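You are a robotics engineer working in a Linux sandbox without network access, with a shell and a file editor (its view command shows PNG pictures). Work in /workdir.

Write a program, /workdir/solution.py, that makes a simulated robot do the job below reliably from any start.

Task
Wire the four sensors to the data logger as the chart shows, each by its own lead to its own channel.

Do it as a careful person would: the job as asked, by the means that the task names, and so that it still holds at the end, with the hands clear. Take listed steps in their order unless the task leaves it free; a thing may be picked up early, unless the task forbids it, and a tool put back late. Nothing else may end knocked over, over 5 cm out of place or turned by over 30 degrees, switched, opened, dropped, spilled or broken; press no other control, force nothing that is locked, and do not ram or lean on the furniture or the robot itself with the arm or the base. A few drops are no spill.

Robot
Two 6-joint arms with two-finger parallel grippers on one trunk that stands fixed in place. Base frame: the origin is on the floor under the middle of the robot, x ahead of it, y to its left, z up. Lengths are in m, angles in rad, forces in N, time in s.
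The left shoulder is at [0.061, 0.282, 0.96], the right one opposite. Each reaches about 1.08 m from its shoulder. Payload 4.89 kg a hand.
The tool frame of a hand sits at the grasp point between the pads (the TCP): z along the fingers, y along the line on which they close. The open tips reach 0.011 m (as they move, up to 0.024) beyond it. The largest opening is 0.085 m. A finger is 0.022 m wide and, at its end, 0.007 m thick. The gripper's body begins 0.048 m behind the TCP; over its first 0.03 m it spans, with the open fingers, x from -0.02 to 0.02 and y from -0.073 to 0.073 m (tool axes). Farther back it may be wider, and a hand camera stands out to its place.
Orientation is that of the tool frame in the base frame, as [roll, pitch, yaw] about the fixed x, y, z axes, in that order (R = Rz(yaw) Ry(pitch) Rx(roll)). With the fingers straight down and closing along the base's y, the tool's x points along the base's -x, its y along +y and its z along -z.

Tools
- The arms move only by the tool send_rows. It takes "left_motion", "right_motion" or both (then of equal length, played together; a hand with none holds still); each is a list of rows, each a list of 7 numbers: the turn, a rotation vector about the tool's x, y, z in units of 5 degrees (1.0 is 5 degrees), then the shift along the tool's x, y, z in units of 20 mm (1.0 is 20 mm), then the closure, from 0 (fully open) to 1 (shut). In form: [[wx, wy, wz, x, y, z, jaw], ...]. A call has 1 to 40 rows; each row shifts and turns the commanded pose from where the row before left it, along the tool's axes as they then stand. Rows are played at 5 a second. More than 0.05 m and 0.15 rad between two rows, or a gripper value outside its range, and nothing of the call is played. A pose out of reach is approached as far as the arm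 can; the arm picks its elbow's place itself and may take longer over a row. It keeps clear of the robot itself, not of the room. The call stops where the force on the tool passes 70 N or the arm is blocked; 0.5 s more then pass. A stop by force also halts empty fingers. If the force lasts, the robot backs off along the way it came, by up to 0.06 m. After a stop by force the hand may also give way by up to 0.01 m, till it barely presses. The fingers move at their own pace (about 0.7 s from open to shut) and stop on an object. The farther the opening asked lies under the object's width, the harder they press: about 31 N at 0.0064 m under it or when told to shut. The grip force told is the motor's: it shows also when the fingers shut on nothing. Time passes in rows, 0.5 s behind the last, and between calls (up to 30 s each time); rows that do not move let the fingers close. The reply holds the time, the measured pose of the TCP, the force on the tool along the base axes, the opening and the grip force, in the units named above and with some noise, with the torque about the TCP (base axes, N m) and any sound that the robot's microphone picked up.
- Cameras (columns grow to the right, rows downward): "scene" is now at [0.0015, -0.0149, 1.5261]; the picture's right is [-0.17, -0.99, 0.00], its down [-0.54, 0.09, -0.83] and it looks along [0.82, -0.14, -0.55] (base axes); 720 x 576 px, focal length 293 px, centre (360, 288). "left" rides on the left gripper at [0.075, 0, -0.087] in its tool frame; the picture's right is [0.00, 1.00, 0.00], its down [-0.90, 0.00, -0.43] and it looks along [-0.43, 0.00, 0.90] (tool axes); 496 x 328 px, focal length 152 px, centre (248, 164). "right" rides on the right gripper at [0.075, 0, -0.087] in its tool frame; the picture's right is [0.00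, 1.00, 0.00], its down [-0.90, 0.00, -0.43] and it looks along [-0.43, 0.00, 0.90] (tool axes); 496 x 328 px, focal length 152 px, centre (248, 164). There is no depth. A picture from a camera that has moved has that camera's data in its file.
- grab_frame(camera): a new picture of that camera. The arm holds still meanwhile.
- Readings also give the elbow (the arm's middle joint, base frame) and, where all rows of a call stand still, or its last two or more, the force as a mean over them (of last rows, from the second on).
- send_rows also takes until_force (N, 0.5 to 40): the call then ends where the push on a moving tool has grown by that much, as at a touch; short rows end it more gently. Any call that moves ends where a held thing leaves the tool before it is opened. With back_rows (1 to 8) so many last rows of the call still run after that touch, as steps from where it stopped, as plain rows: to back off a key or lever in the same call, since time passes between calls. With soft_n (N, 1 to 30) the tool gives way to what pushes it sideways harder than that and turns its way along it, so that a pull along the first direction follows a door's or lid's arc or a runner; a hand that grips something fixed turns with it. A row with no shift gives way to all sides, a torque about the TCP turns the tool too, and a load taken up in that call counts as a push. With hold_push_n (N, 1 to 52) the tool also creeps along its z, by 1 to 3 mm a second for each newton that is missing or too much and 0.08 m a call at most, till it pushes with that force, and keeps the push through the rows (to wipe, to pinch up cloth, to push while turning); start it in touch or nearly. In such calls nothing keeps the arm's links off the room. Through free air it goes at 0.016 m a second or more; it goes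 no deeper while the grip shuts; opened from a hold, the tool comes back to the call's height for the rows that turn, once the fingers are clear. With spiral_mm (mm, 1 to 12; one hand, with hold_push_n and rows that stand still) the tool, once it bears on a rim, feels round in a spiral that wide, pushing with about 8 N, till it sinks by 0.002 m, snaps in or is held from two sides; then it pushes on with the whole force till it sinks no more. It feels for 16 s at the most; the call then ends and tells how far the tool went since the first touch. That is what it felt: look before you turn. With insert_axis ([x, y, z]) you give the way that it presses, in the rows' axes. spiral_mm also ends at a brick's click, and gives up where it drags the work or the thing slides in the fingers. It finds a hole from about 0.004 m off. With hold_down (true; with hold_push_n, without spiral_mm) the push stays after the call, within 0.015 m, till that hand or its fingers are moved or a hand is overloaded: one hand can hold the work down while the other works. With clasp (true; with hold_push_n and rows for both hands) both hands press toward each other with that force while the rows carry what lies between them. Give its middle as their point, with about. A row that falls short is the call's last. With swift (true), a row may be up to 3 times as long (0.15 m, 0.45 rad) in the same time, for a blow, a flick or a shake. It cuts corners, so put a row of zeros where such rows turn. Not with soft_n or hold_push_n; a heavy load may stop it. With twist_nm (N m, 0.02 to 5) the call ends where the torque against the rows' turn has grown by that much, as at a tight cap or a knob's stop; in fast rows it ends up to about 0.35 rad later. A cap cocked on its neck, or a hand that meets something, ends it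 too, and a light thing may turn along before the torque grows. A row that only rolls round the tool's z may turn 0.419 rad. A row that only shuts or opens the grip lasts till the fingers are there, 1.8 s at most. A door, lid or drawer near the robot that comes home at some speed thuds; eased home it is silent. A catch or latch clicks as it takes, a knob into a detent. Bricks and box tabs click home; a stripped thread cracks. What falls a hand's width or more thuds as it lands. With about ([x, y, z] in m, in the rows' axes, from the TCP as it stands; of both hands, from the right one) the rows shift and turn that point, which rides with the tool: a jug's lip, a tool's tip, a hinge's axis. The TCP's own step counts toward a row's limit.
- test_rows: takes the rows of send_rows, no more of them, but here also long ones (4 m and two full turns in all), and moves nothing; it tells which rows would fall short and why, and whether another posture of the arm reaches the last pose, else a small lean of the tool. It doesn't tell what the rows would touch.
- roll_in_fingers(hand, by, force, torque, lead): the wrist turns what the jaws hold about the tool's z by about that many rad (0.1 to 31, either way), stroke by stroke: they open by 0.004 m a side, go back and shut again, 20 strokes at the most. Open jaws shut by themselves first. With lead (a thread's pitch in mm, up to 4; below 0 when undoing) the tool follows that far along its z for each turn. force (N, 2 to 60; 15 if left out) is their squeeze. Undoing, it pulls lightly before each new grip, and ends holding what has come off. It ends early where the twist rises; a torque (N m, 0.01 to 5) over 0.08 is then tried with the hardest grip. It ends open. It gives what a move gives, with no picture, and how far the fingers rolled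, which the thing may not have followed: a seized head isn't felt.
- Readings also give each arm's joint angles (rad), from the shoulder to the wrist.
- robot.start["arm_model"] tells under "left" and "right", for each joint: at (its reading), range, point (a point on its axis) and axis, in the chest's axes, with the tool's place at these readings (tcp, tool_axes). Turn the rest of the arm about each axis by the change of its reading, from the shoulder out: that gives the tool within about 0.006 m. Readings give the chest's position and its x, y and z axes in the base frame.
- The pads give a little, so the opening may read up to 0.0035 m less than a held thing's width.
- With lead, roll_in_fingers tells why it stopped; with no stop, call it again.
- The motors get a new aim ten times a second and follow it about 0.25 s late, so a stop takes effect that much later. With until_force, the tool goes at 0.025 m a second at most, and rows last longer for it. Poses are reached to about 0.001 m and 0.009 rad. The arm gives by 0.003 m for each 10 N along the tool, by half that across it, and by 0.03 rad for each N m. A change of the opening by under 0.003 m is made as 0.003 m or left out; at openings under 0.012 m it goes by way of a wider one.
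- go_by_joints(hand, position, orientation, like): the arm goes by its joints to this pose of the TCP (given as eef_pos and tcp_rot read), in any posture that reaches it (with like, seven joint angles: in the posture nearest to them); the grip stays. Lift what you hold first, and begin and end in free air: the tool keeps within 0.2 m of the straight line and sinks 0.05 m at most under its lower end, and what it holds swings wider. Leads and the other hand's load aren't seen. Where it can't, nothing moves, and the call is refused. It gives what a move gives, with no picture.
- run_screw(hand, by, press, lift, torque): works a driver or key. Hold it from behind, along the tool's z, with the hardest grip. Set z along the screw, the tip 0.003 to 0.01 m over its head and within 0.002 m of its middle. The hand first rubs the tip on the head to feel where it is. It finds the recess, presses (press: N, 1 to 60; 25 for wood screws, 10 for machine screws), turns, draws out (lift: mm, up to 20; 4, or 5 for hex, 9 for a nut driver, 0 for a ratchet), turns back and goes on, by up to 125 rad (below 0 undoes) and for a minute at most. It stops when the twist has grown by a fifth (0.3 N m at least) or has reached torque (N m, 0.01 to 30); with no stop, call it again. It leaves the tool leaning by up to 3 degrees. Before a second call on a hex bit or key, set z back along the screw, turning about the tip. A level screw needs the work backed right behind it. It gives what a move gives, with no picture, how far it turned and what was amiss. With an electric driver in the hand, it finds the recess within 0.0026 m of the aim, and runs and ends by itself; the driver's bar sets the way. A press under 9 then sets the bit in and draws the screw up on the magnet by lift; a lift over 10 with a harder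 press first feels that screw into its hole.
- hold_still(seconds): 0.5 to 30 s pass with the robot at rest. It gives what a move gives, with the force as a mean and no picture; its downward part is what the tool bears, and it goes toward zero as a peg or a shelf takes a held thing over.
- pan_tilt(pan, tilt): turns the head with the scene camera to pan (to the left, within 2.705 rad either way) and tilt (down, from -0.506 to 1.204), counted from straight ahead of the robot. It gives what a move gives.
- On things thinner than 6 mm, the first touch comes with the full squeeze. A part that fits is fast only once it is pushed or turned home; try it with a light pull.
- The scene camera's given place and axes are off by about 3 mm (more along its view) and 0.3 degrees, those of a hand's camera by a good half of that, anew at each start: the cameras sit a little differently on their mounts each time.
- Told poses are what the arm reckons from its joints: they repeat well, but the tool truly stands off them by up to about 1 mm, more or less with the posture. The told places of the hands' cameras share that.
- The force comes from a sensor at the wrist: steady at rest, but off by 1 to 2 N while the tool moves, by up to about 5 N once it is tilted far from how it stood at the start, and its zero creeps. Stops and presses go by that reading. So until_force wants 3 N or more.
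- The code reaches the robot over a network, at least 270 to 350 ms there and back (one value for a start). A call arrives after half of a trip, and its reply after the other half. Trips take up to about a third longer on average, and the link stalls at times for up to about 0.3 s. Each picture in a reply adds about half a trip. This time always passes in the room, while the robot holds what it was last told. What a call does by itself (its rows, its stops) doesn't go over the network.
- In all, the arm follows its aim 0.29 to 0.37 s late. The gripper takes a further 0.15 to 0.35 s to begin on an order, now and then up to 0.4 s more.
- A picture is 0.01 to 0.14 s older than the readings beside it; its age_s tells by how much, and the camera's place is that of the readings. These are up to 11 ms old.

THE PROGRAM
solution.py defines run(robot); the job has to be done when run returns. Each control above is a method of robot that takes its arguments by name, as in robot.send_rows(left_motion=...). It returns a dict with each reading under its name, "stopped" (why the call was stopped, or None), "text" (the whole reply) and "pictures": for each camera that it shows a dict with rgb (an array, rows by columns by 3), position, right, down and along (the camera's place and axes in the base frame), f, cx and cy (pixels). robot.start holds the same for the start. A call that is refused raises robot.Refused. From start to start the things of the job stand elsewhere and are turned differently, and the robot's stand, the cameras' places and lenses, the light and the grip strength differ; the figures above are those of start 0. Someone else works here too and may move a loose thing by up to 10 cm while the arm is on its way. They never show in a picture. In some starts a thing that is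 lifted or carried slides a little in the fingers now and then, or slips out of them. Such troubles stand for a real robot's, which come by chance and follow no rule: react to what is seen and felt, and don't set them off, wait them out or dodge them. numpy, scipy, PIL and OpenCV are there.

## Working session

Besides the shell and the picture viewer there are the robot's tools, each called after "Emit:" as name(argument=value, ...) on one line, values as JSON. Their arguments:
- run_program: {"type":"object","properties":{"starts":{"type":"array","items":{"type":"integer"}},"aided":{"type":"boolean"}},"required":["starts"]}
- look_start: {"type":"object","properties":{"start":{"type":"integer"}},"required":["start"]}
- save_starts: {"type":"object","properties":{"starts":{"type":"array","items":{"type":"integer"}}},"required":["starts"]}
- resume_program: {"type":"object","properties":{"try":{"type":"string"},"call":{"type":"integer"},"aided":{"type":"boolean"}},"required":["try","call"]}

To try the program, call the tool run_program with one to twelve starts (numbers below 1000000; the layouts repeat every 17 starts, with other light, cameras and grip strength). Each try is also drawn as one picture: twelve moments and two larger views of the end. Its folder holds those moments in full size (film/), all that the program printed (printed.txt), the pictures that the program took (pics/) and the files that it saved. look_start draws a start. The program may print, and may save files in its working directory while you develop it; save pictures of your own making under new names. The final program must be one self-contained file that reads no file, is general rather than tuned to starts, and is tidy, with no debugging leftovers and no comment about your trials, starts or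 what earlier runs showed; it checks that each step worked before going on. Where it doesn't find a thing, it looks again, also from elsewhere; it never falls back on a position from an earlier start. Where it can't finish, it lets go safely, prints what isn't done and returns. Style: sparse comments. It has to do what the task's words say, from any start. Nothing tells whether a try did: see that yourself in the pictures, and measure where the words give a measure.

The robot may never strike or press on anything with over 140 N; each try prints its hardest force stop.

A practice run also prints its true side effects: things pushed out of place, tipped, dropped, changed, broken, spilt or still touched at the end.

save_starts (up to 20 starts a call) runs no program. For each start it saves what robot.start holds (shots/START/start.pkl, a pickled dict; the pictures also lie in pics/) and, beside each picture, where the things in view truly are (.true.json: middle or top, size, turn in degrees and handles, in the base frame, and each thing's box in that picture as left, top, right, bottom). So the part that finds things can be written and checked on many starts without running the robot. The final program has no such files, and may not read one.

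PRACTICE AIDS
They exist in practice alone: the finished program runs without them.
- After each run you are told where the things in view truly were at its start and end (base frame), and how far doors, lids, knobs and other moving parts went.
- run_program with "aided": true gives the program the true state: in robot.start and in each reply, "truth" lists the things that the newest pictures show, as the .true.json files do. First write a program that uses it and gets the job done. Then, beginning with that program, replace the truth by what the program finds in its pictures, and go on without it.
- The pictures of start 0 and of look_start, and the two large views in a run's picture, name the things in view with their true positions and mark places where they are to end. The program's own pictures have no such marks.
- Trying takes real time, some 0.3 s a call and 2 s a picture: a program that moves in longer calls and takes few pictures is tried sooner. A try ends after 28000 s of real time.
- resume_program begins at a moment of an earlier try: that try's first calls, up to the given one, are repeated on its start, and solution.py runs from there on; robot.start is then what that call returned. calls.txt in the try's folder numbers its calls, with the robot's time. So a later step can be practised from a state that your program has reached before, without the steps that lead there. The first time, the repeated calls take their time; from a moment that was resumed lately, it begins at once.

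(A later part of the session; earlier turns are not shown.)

View /workdir/v/m0.png

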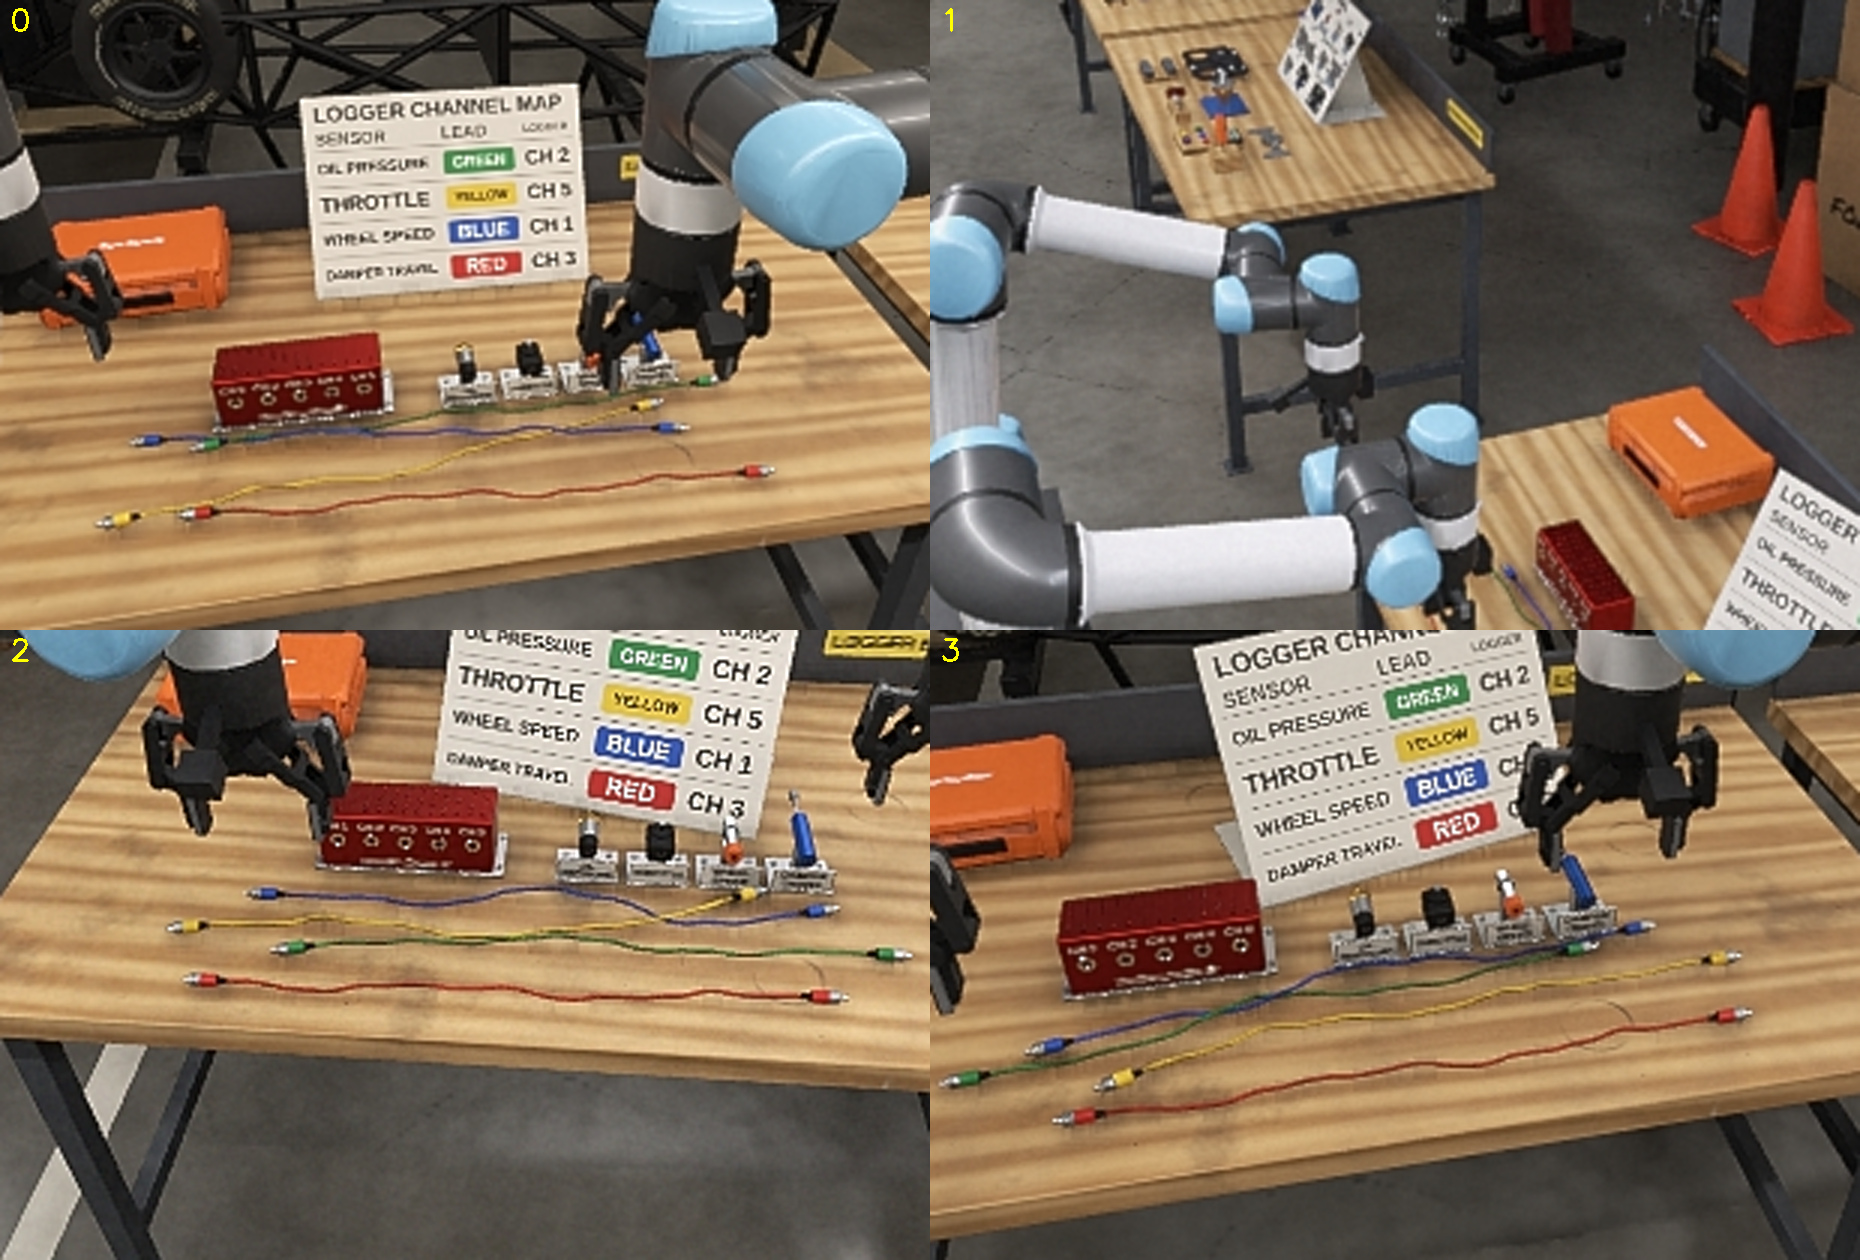

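View /workdir/v/m4.png

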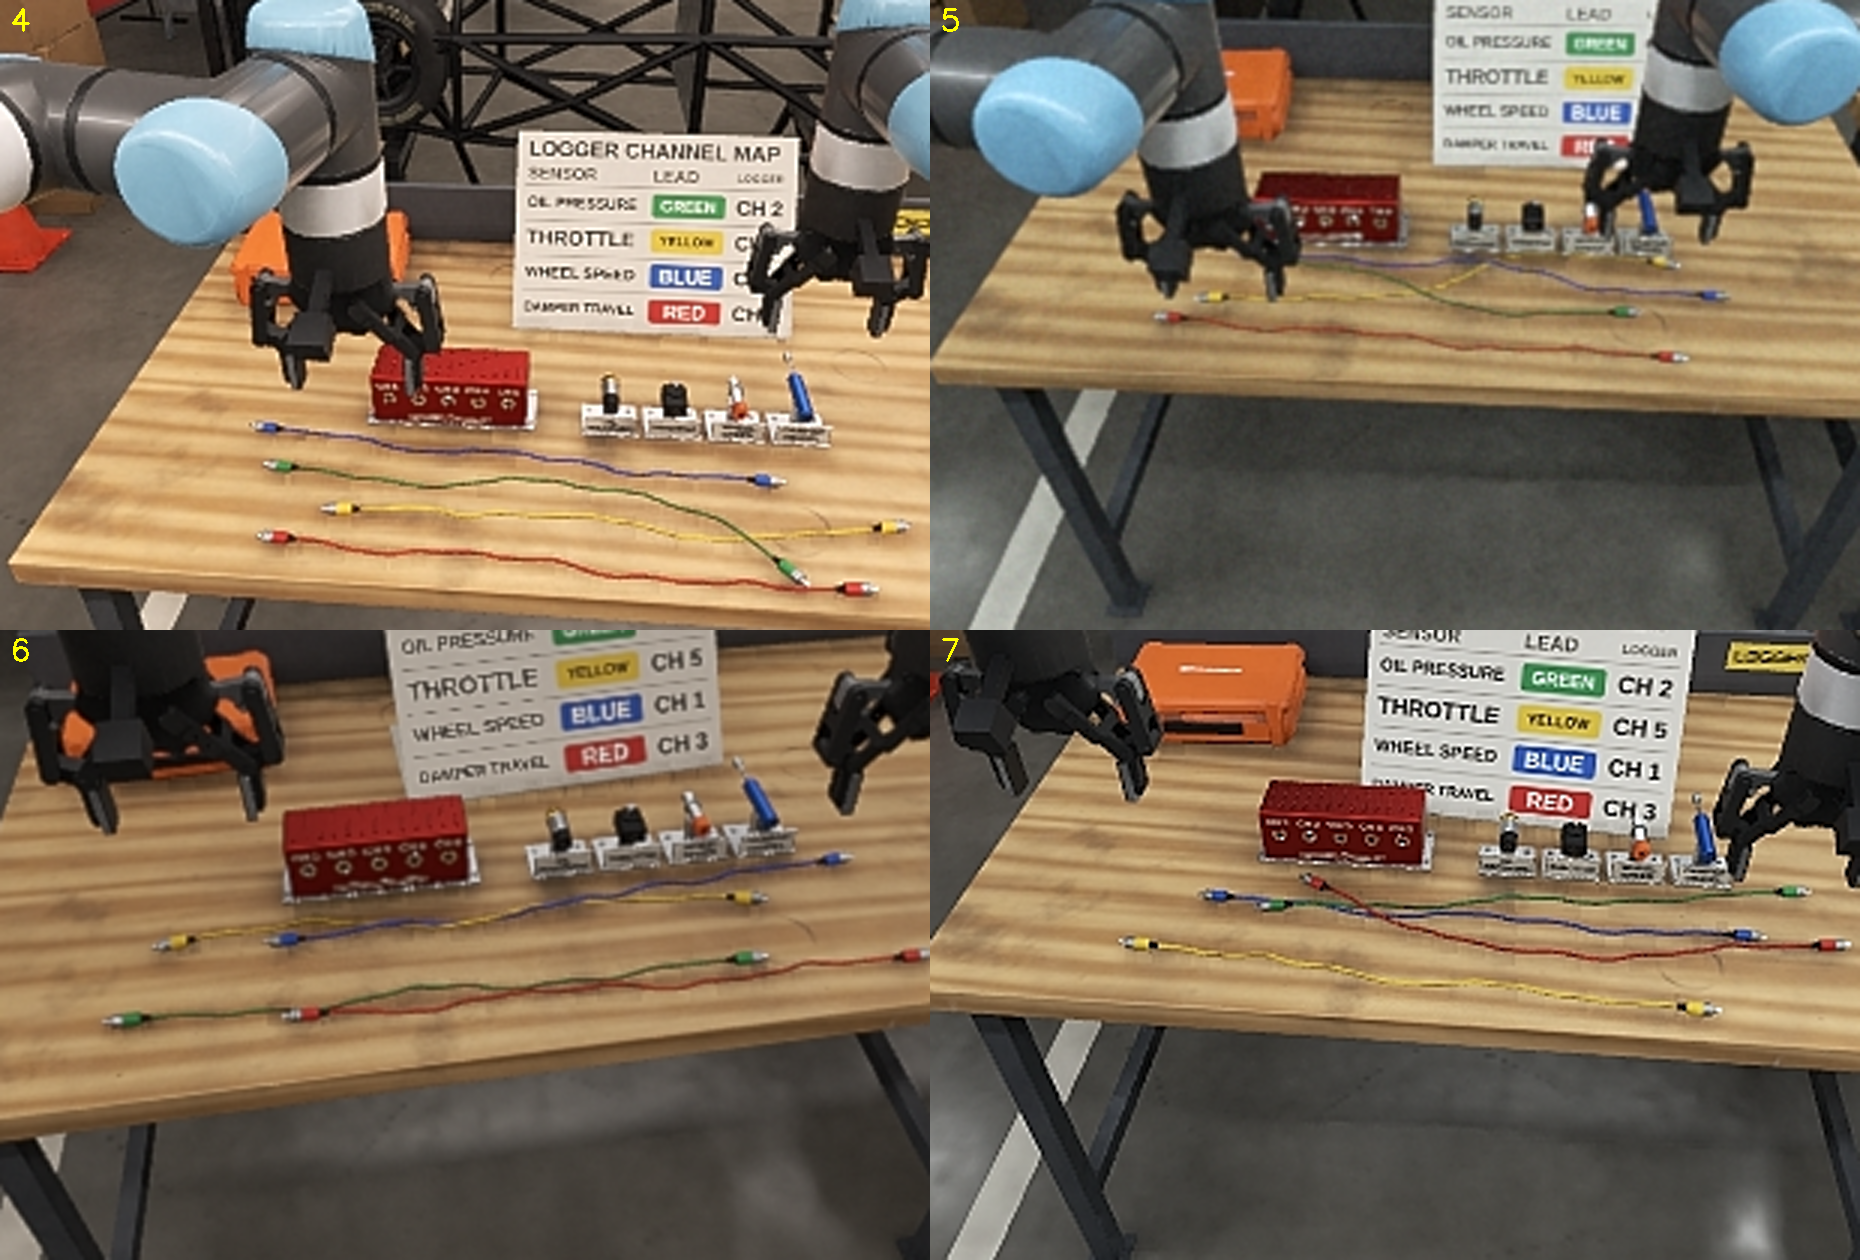

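View /workdir/v/m8.png

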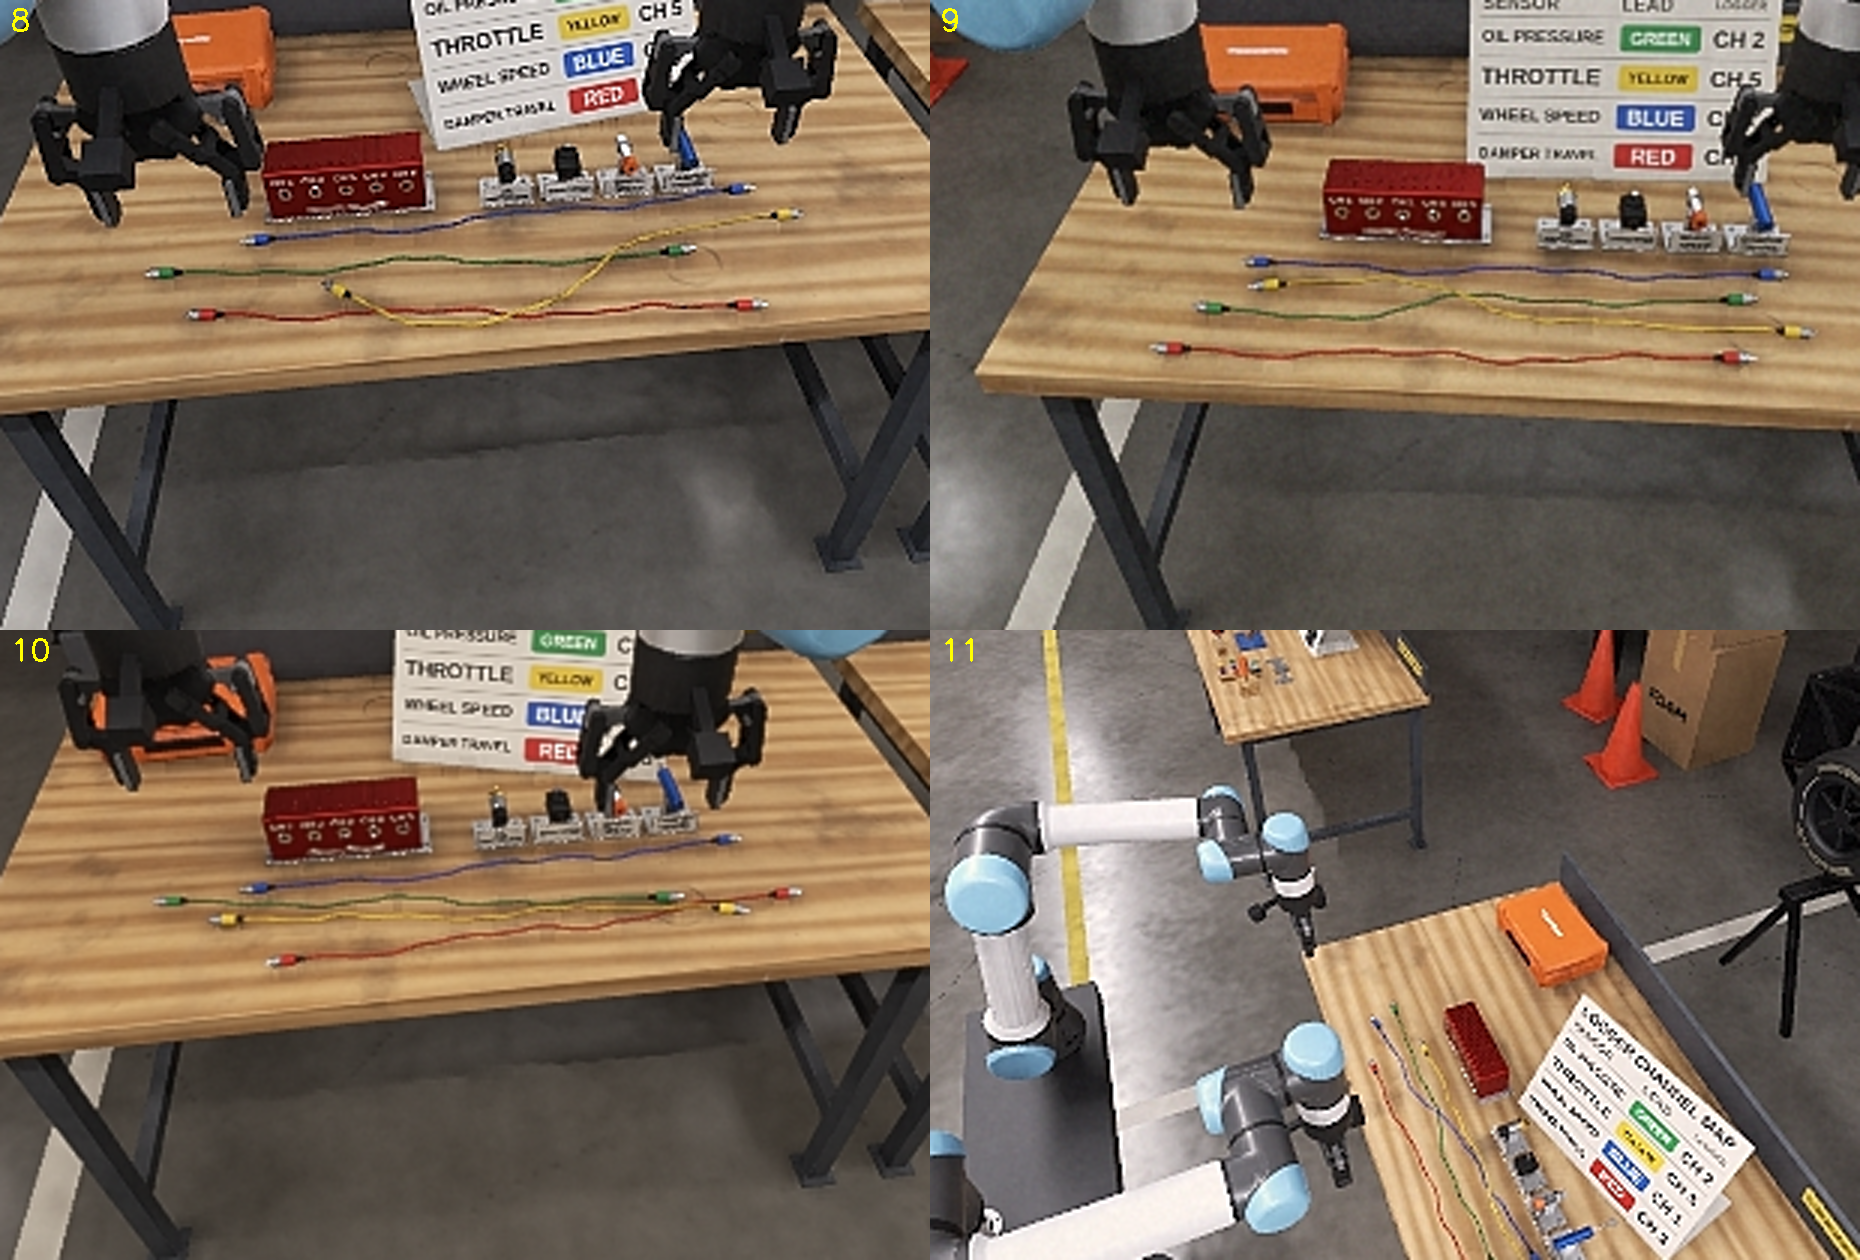

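View /workdir/v/m12.png

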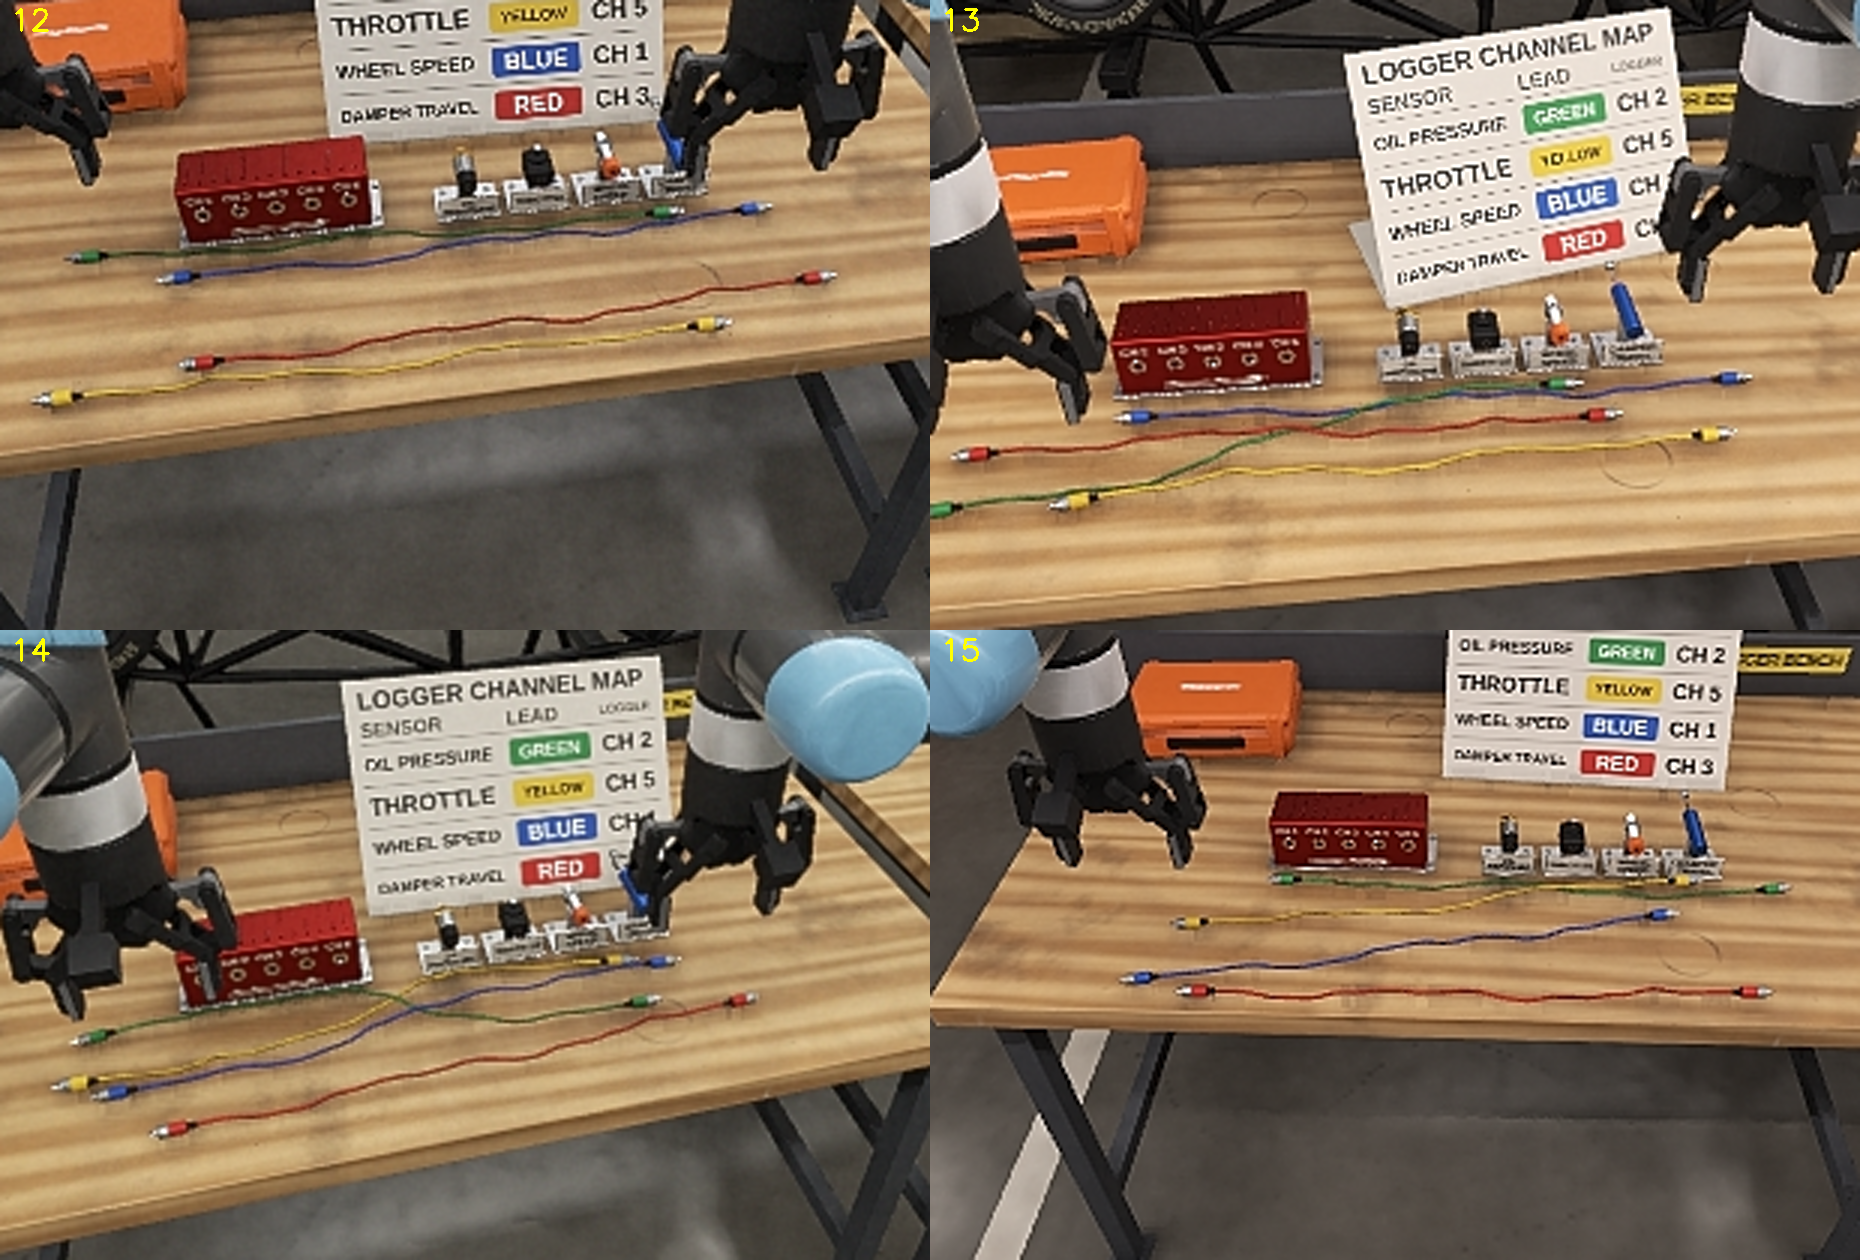

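Emit:
look_start(start=1)

```text
time: 0.0
left_eef_pos: [0.5353, 0.1654, 1.0398]
left_tcp_rot: [-3.14, 0.0, -3.142]
left_wrist_force: [0.0, 0.0, 0.0]
left_wrist_torque: [0.0, 0.0, 0.0]
left_opening: 0.0852
left_finger_force: 0.0
left_joint angles: [0.239, 0.103, 0.0, 1.728, 1.831, 1.569, 0.239]
left_elbow: [0.1009, 0.403, 1.383]
right_eef_pos: [0.5321, -0.2922, 1.0785]
right_tcp_rot: [-3.141, 0.0, 3.142]
right_wrist_force: [0.0, 0.0, 0.0]
right_wrist_torque: [0.0, 0.0, 0.0]
right_opening: 0.0852
right_finger_force: 0.0
right_joint angles: [-0.014, -0.038, 0.0, 1.773, 1.735, 1.571, -0.014]
right_elbow: [0.0441, -0.4132, 1.3852]
chest position: [0.0002, -0.0001, 0.9601]
chest axes: [[1.0, 0.0, 0.0], [0.0, 1.0, 0.0], [0.0, 0.0, 1.0]]
pictures: runs/002_start1/pics/000_scene.png, runs/002_start1/pics/000_right.png, runs/002_start1/pics/000_left.png
```

View /workdir/runs/002_start1/pics/000_scene.png

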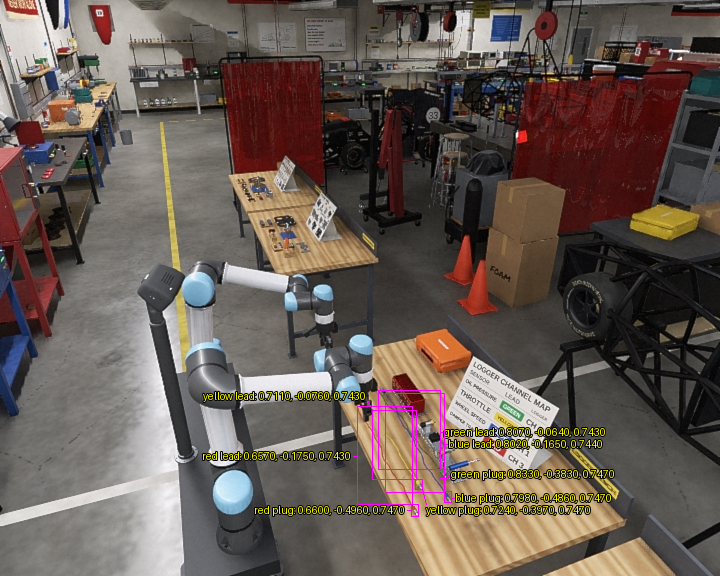

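```bash
cd /workdir; python3 -c "
import json
for i in range(17):
    T={}
    for c in ['scene','left','right']:
        for t in json.load(open(f'shots/{i}/pics/000_{c}.true.json'))['things']:
            T[(t['name'],tuple(t['centre']))]=t
    print(i, sorted(set(k[0] for k in T if 'plug' not in k[0] and 'lead' not in k[0])))
    for side in (1,-1):
        print('   ',' | '.join(f\"{t['name'][:3]} {t['centre']} {t['yaw']:.0f} t{t['tilt']}\" for k,t in sorted(T.items()) if 'plug' in k[0] and t['centre'][1]*side>-0.05*side))
"; ls runs
```

```text
0 []
    blu [0.845, 0.293, 0.747] 177 t90 | gre [0.825, 0.22, 0.747] 7 t90 | red [0.718, 0.218, 0.747] 175 t90 | yel [0.722, 0.305, 0.747] -173 t90
    blu [0.759, -0.345, 0.747] -10 t91 | gre [0.835, -0.421, 0.747] -179 t90 | red [0.671, -0.422, 0.747] 176 t90 | yel [0.803, -0.329, 0.747] -172 t90
1 []
    blu [0.805, 0.156, 0.747] -176 t90 | gre [0.781, 0.255, 0.747] -176 t90 | red [0.653, 0.146, 0.747] 180 t90 | yel [0.697, 0.244, 0.747] -178 t90
    blu [0.798, -0.486, 0.747] 0 t90 | gre [0.833, -0.383, 0.747] -175 t90 | red [0.66, -0.496, 0.747] -180 t90 | yel [0.724, -0.397, 0.747] 180 t90
2 []
    blu [0.846, 0.361, 0.747] 1 t90 | gre [0.761, 0.308, 0.747] -166 t90 | red [0.708, 0.389, 0.747] -179 t90 | yel [0.786, 0.433, 0.747] -169 t90
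    blu [0.862, -0.266, 0.747] -165 t90 | gre [0.798, -0.33, 0.747] 179 t90 | red [0.731, -0.252, 0.747] -178 t90 | yel [0.886, -0.192, 0.747] 20 t89
3 []
    blu [0.829, 0.223, 0.747] 11 t90 | gre [0.8, 0.298, 0.747] 6 t90 | red [0.73, 0.187, 0.747] -180 t90 | yel [0.77, 0.153, 0.747] 19 t90
    blu [0.893, -0.409, 0.747] -174 t90 | gre [0.87, -0.334, 0.747] -173 t90 | red [0.74, -0.455, 0.747] -179 t90 | yel [0.826, -0.481, 0.747] -178 t90
4 []
    blu [0.828, 0.395, 0.747] -4 t90 | gre [0.761, 0.356, 0.747] -2 t90 | red [0.651, 0.327, 0.747] 0 t90 | yel [0.697, 0.264, 0.747] -171 t91
    blu [0.778, -0.245, 0.747] 172 t90 | gre [0.644, -0.248, 0.747] 156 t89 | red [0.627, -0.314, 0.747] -176 t90 | yel [0.715, -0.375, 0.747] -2 t92
5 []
    blu [0.868, 0.308, 0.747] 2 t90 | gre [0.909, 0.415, 0.747] 168 t90 | red [0.741, 0.388, 0.747] 176 t90 | yel [0.78, 0.344, 0.747] 4 t90
    blu [0.815, -0.328, 0.747] 177 t90 | gre [0.778, -0.206, 0.747] 1 t90 | red [0.7, -0.252, 0.747] 176 t90 | yel [0.878, -0.272, 0.747] -11 t90
6 []
    blu [0.787, 0.115, 0.747] -1 t90 | gre [0.698, 0.269, 0.747] 178 t90 | red [0.677, 0.092, 0.747] 178 t90 | yel [0.801, 0.233, 0.747] -171 t90
    blu [0.823, -0.527, 0.747] -176 t90 | gre [0.683, -0.372, 0.747] 178 t90 | red [0.659, -0.549, 0.747] 178 t90 | yel [0.774, -0.402, 0.747] -13 t90
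7 []
    blu [0.825, 0.35, 0.747] -1 t90 | gre [0.813, 0.276, 0.747] -79 t89 | red [0.86, 0.233, 0.747] 160 t88 | yel [0.735, 0.419, 0.747] 176 t90
    blu [0.809, -0.291, 0.747] 36 t90 | gre [0.892, -0.361, 0.747] -173 t90 | red [0.8, -0.387, 0.747] 6 t90 | yel [0.689, -0.221, 0.747] 173 t90
8 []
    blu [0.863, 0.221, 0.747] 3 t90 | gre [0.815, 0.332, 0.747] 176 t90 | red [0.738, 0.272, 0.747] 174 t90 | yel [0.762, 0.118, 0.747] 145 t89
    blu [0.889, -0.42, 0.747] 180 t90 | gre [0.78, -0.308, 0.747] -178 t90 | red [0.678, -0.366, 0.747] 174 t90 | yel [0.83, -0.466, 0.747] -1 t90
9 []
    blu [0.845, 0.285, 0.747] 1 t90 | gre [0.761, 0.325, 0.747] -3 t90 | red [0.692, 0.354, 0.747] -179 t90 | yel [0.803, 0.265, 0.747] 11 t90
    blu [0.855, -0.356, 0.747] 169 t90 | gre [0.808, -0.309, 0.747] -175 t90 | red [0.712, -0.287, 0.747] -178 t90 | yel [0.757, -0.365, 0.747] 177 t90
10 []
    blu [0.801, 0.223, 0.747] 2 t90 | gre [0.792, 0.332, 0.747] 173 t90 | red [0.671, 0.179, 0.747] 17 t90 | yel [0.749, 0.257, 0.747] 174 t90
    blu [0.819, -0.418, 0.747] 19 t90 | gre [0.719, -0.306, 0.747] 173 t90 | red [0.706, -0.461, 0.747] -179 t90 | yel [0.688, -0.381, 0.747] -24 t89
11 []
    blu [0.758, 0.23, 0.747] 8 t90 | gre [0.812, 0.254, 0.747] 177 t90 | red [0.715, 0.115, 0.747] -177 t90 | yel [0.838, 0.124, 0.747] 2 t91
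    blu [0.868, -0.4, 0.747] -173 t90 | gre [0.789, -0.385, 0.747] 178 t90 | red [0.759, -0.525, 0.747] -176 t90 | yel [0.86, -0.516, 0.747] -173 t90
12 []
    blu [0.8, 0.215, 0.747] 1 t90 | gre [0.849, 0.315, 0.747] 177 t90 | red [0.676, 0.185, 0.747] -179 t90 | yel [0.654, 0.317, 0.747] 178 t90
    blu [0.809, -0.427, 0.747] 178 t90 | gre [0.818, -0.326, 0.747] 177 t90 | red [0.691, -0.456, 0.747] -179 t90 | yel [0.645, -0.325, 0.747] 177 t90
13 []
    blu [0.817, 0.237, 0.747] 0 t90 | gre [0.708, 0.41, 0.747] 9 t90 | red [0.78, 0.393, 0.747] 3 t90 | yel [0.706, 0.281, 0.747] -170 t90
    blu [0.811, -0.404, 0.747] 177 t90 | gre [0.821, -0.216, 0.747] 178 t90 | red [0.77, -0.249, 0.747] 180 t90 | yel [0.731, -0.358, 0.747] 178 t90
14 []
    blu [0.739, 0.23, 0.747] 2 t90 | gre [0.829, 0.259, 0.747] 10 t90 | red [0.675, 0.168, 0.747] -177 t90 | yel [0.762, 0.271, 0.747] -1 t90
    blu [0.797, -0.406, 0.747] 175 t90 | gre [0.737, -0.36, 0.747] 180 t90 | red [0.712, -0.473, 0.747] -177 t90 | yel [0.812, -0.355, 0.747] -10 t90
15 []
    blu [0.694, 0.382, 0.747] 12 t90 | gre [0.875, 0.241, 0.747] 73 t90 | red [0.677, 0.31, 0.747] -179 t90 | yel [0.789, 0.345, 0.747] -172 t90
    blu [0.821, -0.247, 0.747] -171 t90 | gre [0.874, -0.399, 0.747] -173 t90 | red [0.694, -0.331, 0.747] -179 t90 | yel [0.888, -0.287, 0.747] 4 t90
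16 []
    blu [0.709, 0.382, 0.747] 177 t90 | gre [0.669, 0.41, 0.747] 170 t90 | red [0.638, 0.301, 0.747] -162 t89 | yel [0.757, 0.432, 0.747] -175 t90
    blu [0.814, -0.238, 0.747] 9 t90 | gre [0.629, -0.23, 0.747] 175 t90 | red [0.747, -0.331, 0.747] 10 t90 | yel [0.706, -0.201, 0.747] -9 t90
002_start1
```

```bash
cd /workdir; cat > util.py <<'EOF'
import numpy as np, pickle, json, cv2, glob, os
def ray(c,u,v):
    d=np.array(c['along'])+(u-c['cx'])/c['f']*np.array(c['right'])+(v-c['cy'])/c['f']*np.array(c['down'])
    return d/np.linalg.norm(d)
def onz(c,u,v,z):
    d=ray(c,u,v); p=np.array(c['position']); return p+d*(z-p[2])/d[2]
def proj(c,P):
    q=np.asarray(P,float)-np.array(c['position'])
    w=q@np.array(c['along'])
    return np.stack([c['cx']+c['f']*(q@np.array(c['right']))/w, c['cy']+c['f']*(q@np.array(c['down']))/w],-1)
def load(png):
    c=json.load(open(png[:-4]+'.json')); c['rgb']=cv2.imread(png)[...,::-1].copy()
    for k in ('position','right','down','along'): c[k]=np.array(c[k])
    return c
def start(i): return pickle.load(open(f'/workdir/shots/{i}/start.pkl','rb'))
def ortho(c,z=0.74,x=(0.55,1.15),y=(-0.65,0.55),res=0.001):
    X,Y=np.meshgrid(np.arange(x[1],x[0],-res),np.arange(y[1],y[0],-res),indexing='ij')
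    uv=proj(c,np.stack([X,Y,np.full_like(X,z)],-1)).astype(np.float32)
    return cv2.remap(c['rgb'],uv[...,0],uv[...,1],cv2.INTER_CUBIC)
def tri(cs,uvs):
    A=np.zeros((3,3));b=np.zeros(3)
    for c,(u,v) in zip(cs,uvs):
        d=ray(c,u,v);M=np.eye(3)-np.outer(d,d);A+=M;b+=M@c['position']
    return np.linalg.solve(A,b)
EOF
python3 -c "
from util import *
c=start(0)['pictures']['scene']
for u,v in [(215,430),(385,415),(445,408),(505,403),(565,398),(678,385),(318,298),(590,290)]:
    print(onz(c,190+u/3,200+v/3,0.74))
ims=[]
for i in (0,2,4,15,16,9):
    c=start(i)['pictures']['scene']; ims.append(ortho(c,res=0.0015)[...,::-1])
cv2.imwrite('v/o.png',np.vstack([np.hstack(ims[k:k+2]) for k in (0,2,4)]))
"
```

```text
[0.85961242 0.21622302 0.74      ]
[0.851056   0.00373338 0.74      ]
[ 0.85114466 -0.07369402  0.74      ]
[ 0.84745686 -0.15200394  0.74      ]
[ 0.84371761 -0.2314063   0.74      ]
[ 0.84339936 -0.38631826  0.74      ]
[1.12683038 0.09172784 0.74      ]
[ 1.07778508 -0.32347432  0.74      ]
```

View /workdir/v/o.png

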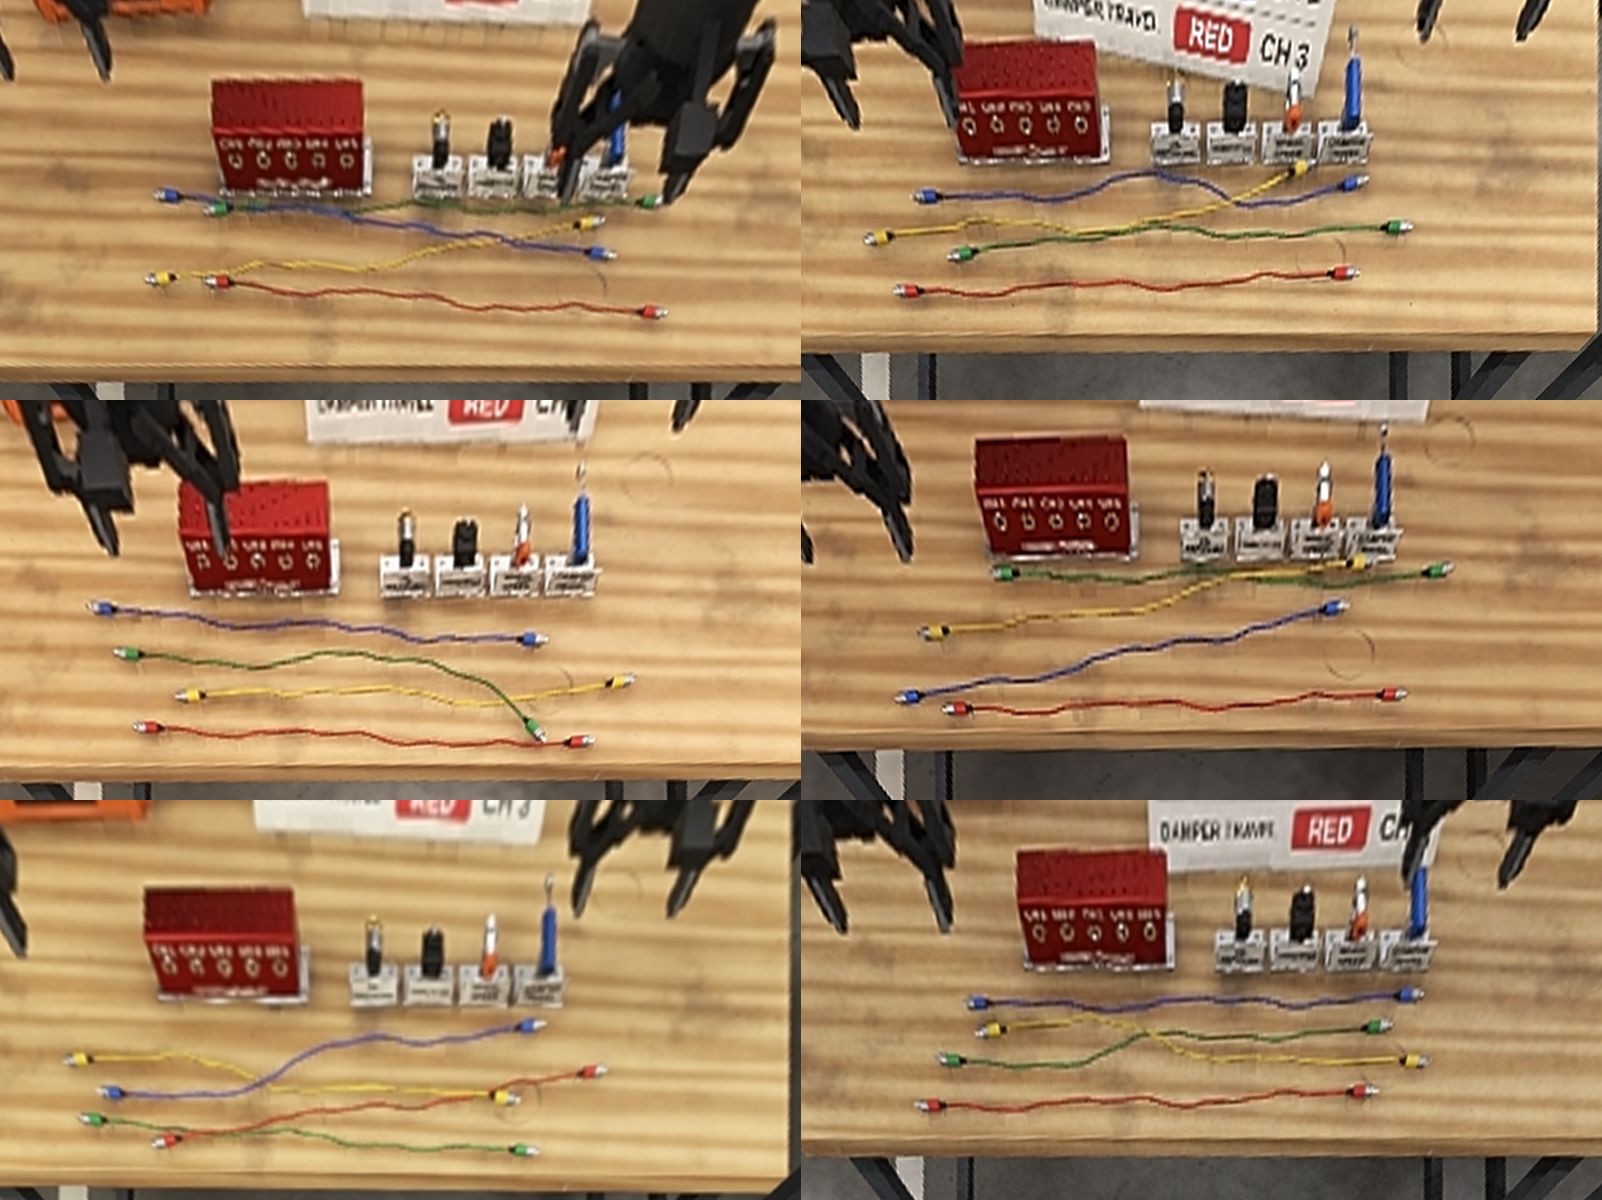

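```bash
cd /workdir; cat > mot.py <<'EOF'
import numpy as np, time, pickle
from scipy.spatial.transform import Rotation as Rot
DOWN=np.diag([-1.,1,-1])
def Rz(a): return Rot.from_euler('z',a).as_matrix()
def Ry(a): return Rot.from_euler('y',a).as_matrix()
def Rx(a): return Rot.from_euler('x',a).as_matrix()
def tool(yaw=0,pitch=0): return Rz(yaw)@Ry(-pitch)@DOWN
def pose(r,h): return np.array(r[h+'_eef_pos']),Rot.from_euler('xyz',r[h+'_tcp_rot']).as_matrix()
def rows(p,R,q,S,jaw,step=0.04,turn=0.13):
    w=Rot.from_matrix(R.T@S).as_rotvec()
    n=int(max(1,np.ceil(np.linalg.norm(q-p)/step),np.ceil(np.linalg.norm(w)/turn)))
    out=[]
    for i in range(n):
        Ri=R@Rot.from_rotvec(w*i/n).as_matrix()
        out.append([*(w/n/np.radians(5)),*(Ri.T@(q-p)/n/0.02),jaw])
    return [[float(x) for x in r] for r in out]
EOF
cat mot.py > solution.py; cat >> solution.py <<'EOF'
def run(robot):
    r=robot.start
    def go(h,q,S,jaw=0):
        nonlocal r
        p,R=pose(r,h); q=np.array(q,float)
        t=time.time()
        r=robot.send_rows(**{h+'_motion':rows(p,R,q,S,jaw)})
        p,R=pose(r,h)
        print(h,q,'err',np.round(p-q,4),np.round(Rot.from_matrix(R.T@S).as_rotvec(),3),r['stopped'],list(r.get('pictures',{})),round(time.time()-t,1))
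    def pic(h):
        t=time.time()
        x=robot.grab_frame(camera=h); print('pic',h,list(x.keys()),round(time.time()-t,1))
    d=np.radians
    go('left',[0.78,0.11,0.92],tool(0,0)); print(r['text']); pic('left')
    go('left',[0.80,0.11,0.83],tool(0,d(25))); pic('left')
    go('left',[0.835,0.11,0.80],tool(0,d(25))); pic('left')
    go('left',[0.835,0.11,0.80],tool(0,d(25)),0.83); pic('left')
    go('left',[0.78,0.11,0.86],tool(0,d(0)),0); 
    go('left',[0.70,0.305,0.80],tool(0,0)); pic('left')
    go('left',[0.722,0.305,0.78],tool(d(90),0)); pic('left')
    go('left',[0.722,0.305,0.95],tool(d(0),0)); 
    go('right',[0.78,-0.22,0.92],tool(0,0)); pic('right')
    go('right',[0.80,-0.22,0.83],tool(0,d(25))); pic('right')
    go('right',[0.83,-0.14,0.81],tool(0,d(25))); pic('right')
    go('right',[0.83,-0.30,0.81],tool(0,d(25))); pic('right')
    go('right',[0.83,-0.22,0.92],tool(0,d(0))); pic('right')
    print(robot.test_rows(right_motion=[[0,0,0,-10,0,5,0]])['text'])
EOF
```

```text
(no output)
```

Emit:
run_program(starts=[0], aided=true)

```text
start 0: the program ran to its end; ended at 38 s after 25 calls; force stops 0; side effects: none; picture: runs/003_start0/film.png
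truly, at the start (base frame, m): green lead middle [0.832, -0.101, 0.743]; green plug middle [0.825, 0.22, 0.747], turned 7.0 degrees; green plug middle [0.835, -0.421, 0.747], turned -179.0 degrees; yellow lead middle [0.758, -0.012, 0.743]; yellow plug middle [0.722, 0.305, 0.747], turned -173.0 degrees; yellow plug middle [0.803, -0.329, 0.747], turned -172.0 degrees; blue lead middle [0.805, -0.026, 0.746]; blue plug middle [0.845, 0.293, 0.747], turned 177.0 degrees; blue plug middle [0.759, -0.345, 0.747], turned -10.0 degrees; red lead middle [0.695, -0.102, 0.743]; red plug middle [0.718, 0.218, 0.747], turned 175.0 degrees; red plug middle [0.671, -0.422, 0.747], turned 176.0 degrees
truly, at the end (base frame, m): green lead middle [0.832, -0.101, 0.743]; green plug middle [0.825, 0.22, 0.747], turned 7.0 degrees; green plug middle [0.835, -0.421, 0.747], turned -179.0 degrees; yellow lead middle [0.758, -0.012, 0.743]; yellow plug middle [0.722, 0.305, 0.747], turned -173.0 degrees; yellow plug middle [0.803, -0.329, 0.747], turned -172.0 degrees; blue lead middle [0.805, -0.026, 0.746]; blue plug middle [0.845, 0.293, 0.747], turned 177.0 degrees; blue plug middle [0.759, -0.345, 0.747], turned -10.0 degrees; red lead middle [0.695, -0.102, 0.743]; red plug middle [0.718, 0.218, 0.747], turned 175.0 degrees; red plug middle [0.671, -0.422, 0.747], turned 176.0 degrees; channel chart middle [1.205, -0.12, 0.873], turned -92.0 degrees
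1.571, 0.232]
left_elbow: [0.3449, 0.3449, 1.2669]
right_eef_pos: [0.5115, -0.2282, 1.0627]
right_tcp_rot: [3.142, -0.002, -3.142]
right_wrist_force: [-0.1, -0.1, -1.0]
right_wrist_torque: [0.04, -0.01, 0.0]
right_opening: 0.0851
right_finger_force: 0.1
right_joint angles: [0.126, -0.028, 0.0, 1.803, 1.775, 1.571, 0.126]
right_elbow: [0.048, -0.415, 1.3849]
left joints allow a turn about the tool's z of: [3.142, -2.793]
chest position: [-0.0002, -0.0001, 0.9601]
chest axes: [[1.0, 0.0, 0.0], [0.0, 1.0, 0.0], [0.0, 0.0, 1.0]]
head pan, tilt: [-0.168, 0.585]
pic left ['stopped', 'text', 'taken', 'truth', 'pictures'] 0.6
left [0.8  0.11 0.83] err [-0.0005  0.0004  0.0001] [ 0.001 -0.001 -0.001] None [] 1.1
pic left ['stopped', 'text', 'taken', 'truth', 'pictures'] 0.7
left [0.835 0.11  0.8  ] err [-0.0003 -0.0004  0.0005] [-0.    -0.    -0.001] None [] 1.3
pic left ['stopped', 'text', 'taken', 'truth', 'pictures'] 0.5
left [0.835 0.11  0.8  ] err [-0.0052 -0.0045  0.0019] [-0.005 -0.009  0.003] None [] 1.2
pic left ['stopped', 'text', 'taken', 'truth', 'pictures'] 0.6
left [0.78 0.11 0.86] err [ 0.0053  0.0031 -0.0022] [0.004 0.014 0.002] None [] 1.5
left [0.7   0.305 0.8  ] err [ 0.      0.0001 -0.0011] [ 0.004 -0.002  0.002] None [] 1.6
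pic left ['stopped', 'text', 'taken', 'truth', 'pictures'] 0.6
left [0.722 0.305 0.78 ] err [0.0001 0.0005 0.    ] [ 0.006 -0.005  0.004] None [] 2.0
pic left ['stopped', 'text', 'taken', 'truth', 'pictures'] 0.5
left [0.722 0.305 0.95 ] err [-0.0008 -0.0007  0.0003] [-0.002  0.003 -0.004] None [] 1.9
right [ 0.78 -0.22  0.92] err [ 0.0007 -0.0001  0.0004] [-0.    -0.003 -0.   ] None [] 1.6
pic right ['stopped', 'text', 'taken', 'truth', 'pictures'] 0.6
right [ 0.8  -0.22  0.83] err [-0.0006 -0.0001  0.    ] [ 0.001  0.006 -0.001] None [] 1.2
pic right ['stopped', 'text', 'taken', 'truth', 'pictures'] 0.5
right [ 0.83 -0.14  0.81] err [ 0.0007  0.0008 -0.0005] [ 0.001 -0.007 -0.001] None [] 1.0
pic right ['stopped', 'text', 'taken', 'truth', 'pictures'] 0.5
right [ 0.83 -0.3   0.81] err [-0.0002 -0.0002  0.0008] [ 0.001  0.004 -0.   ] None [] 1.2
pic right ['stopped', 'text', 'taken', 'truth', 'pictures'] 0.5
right [ 0.83 -0.22  0.92] err [-0.0006  0.0005 -0.0002] [-0.006  0.002 -0.001] None [] 1.0
pic right ['stopped', 'text', 'taken', 'truth', 'pictures'] 0.6
right hand would fall short: row 1 (row 1: joint 3 at its end (1 is at the shoulder); short by 0.085 m and 0.0 rad; no clear posture reaches the last pose from here)
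```

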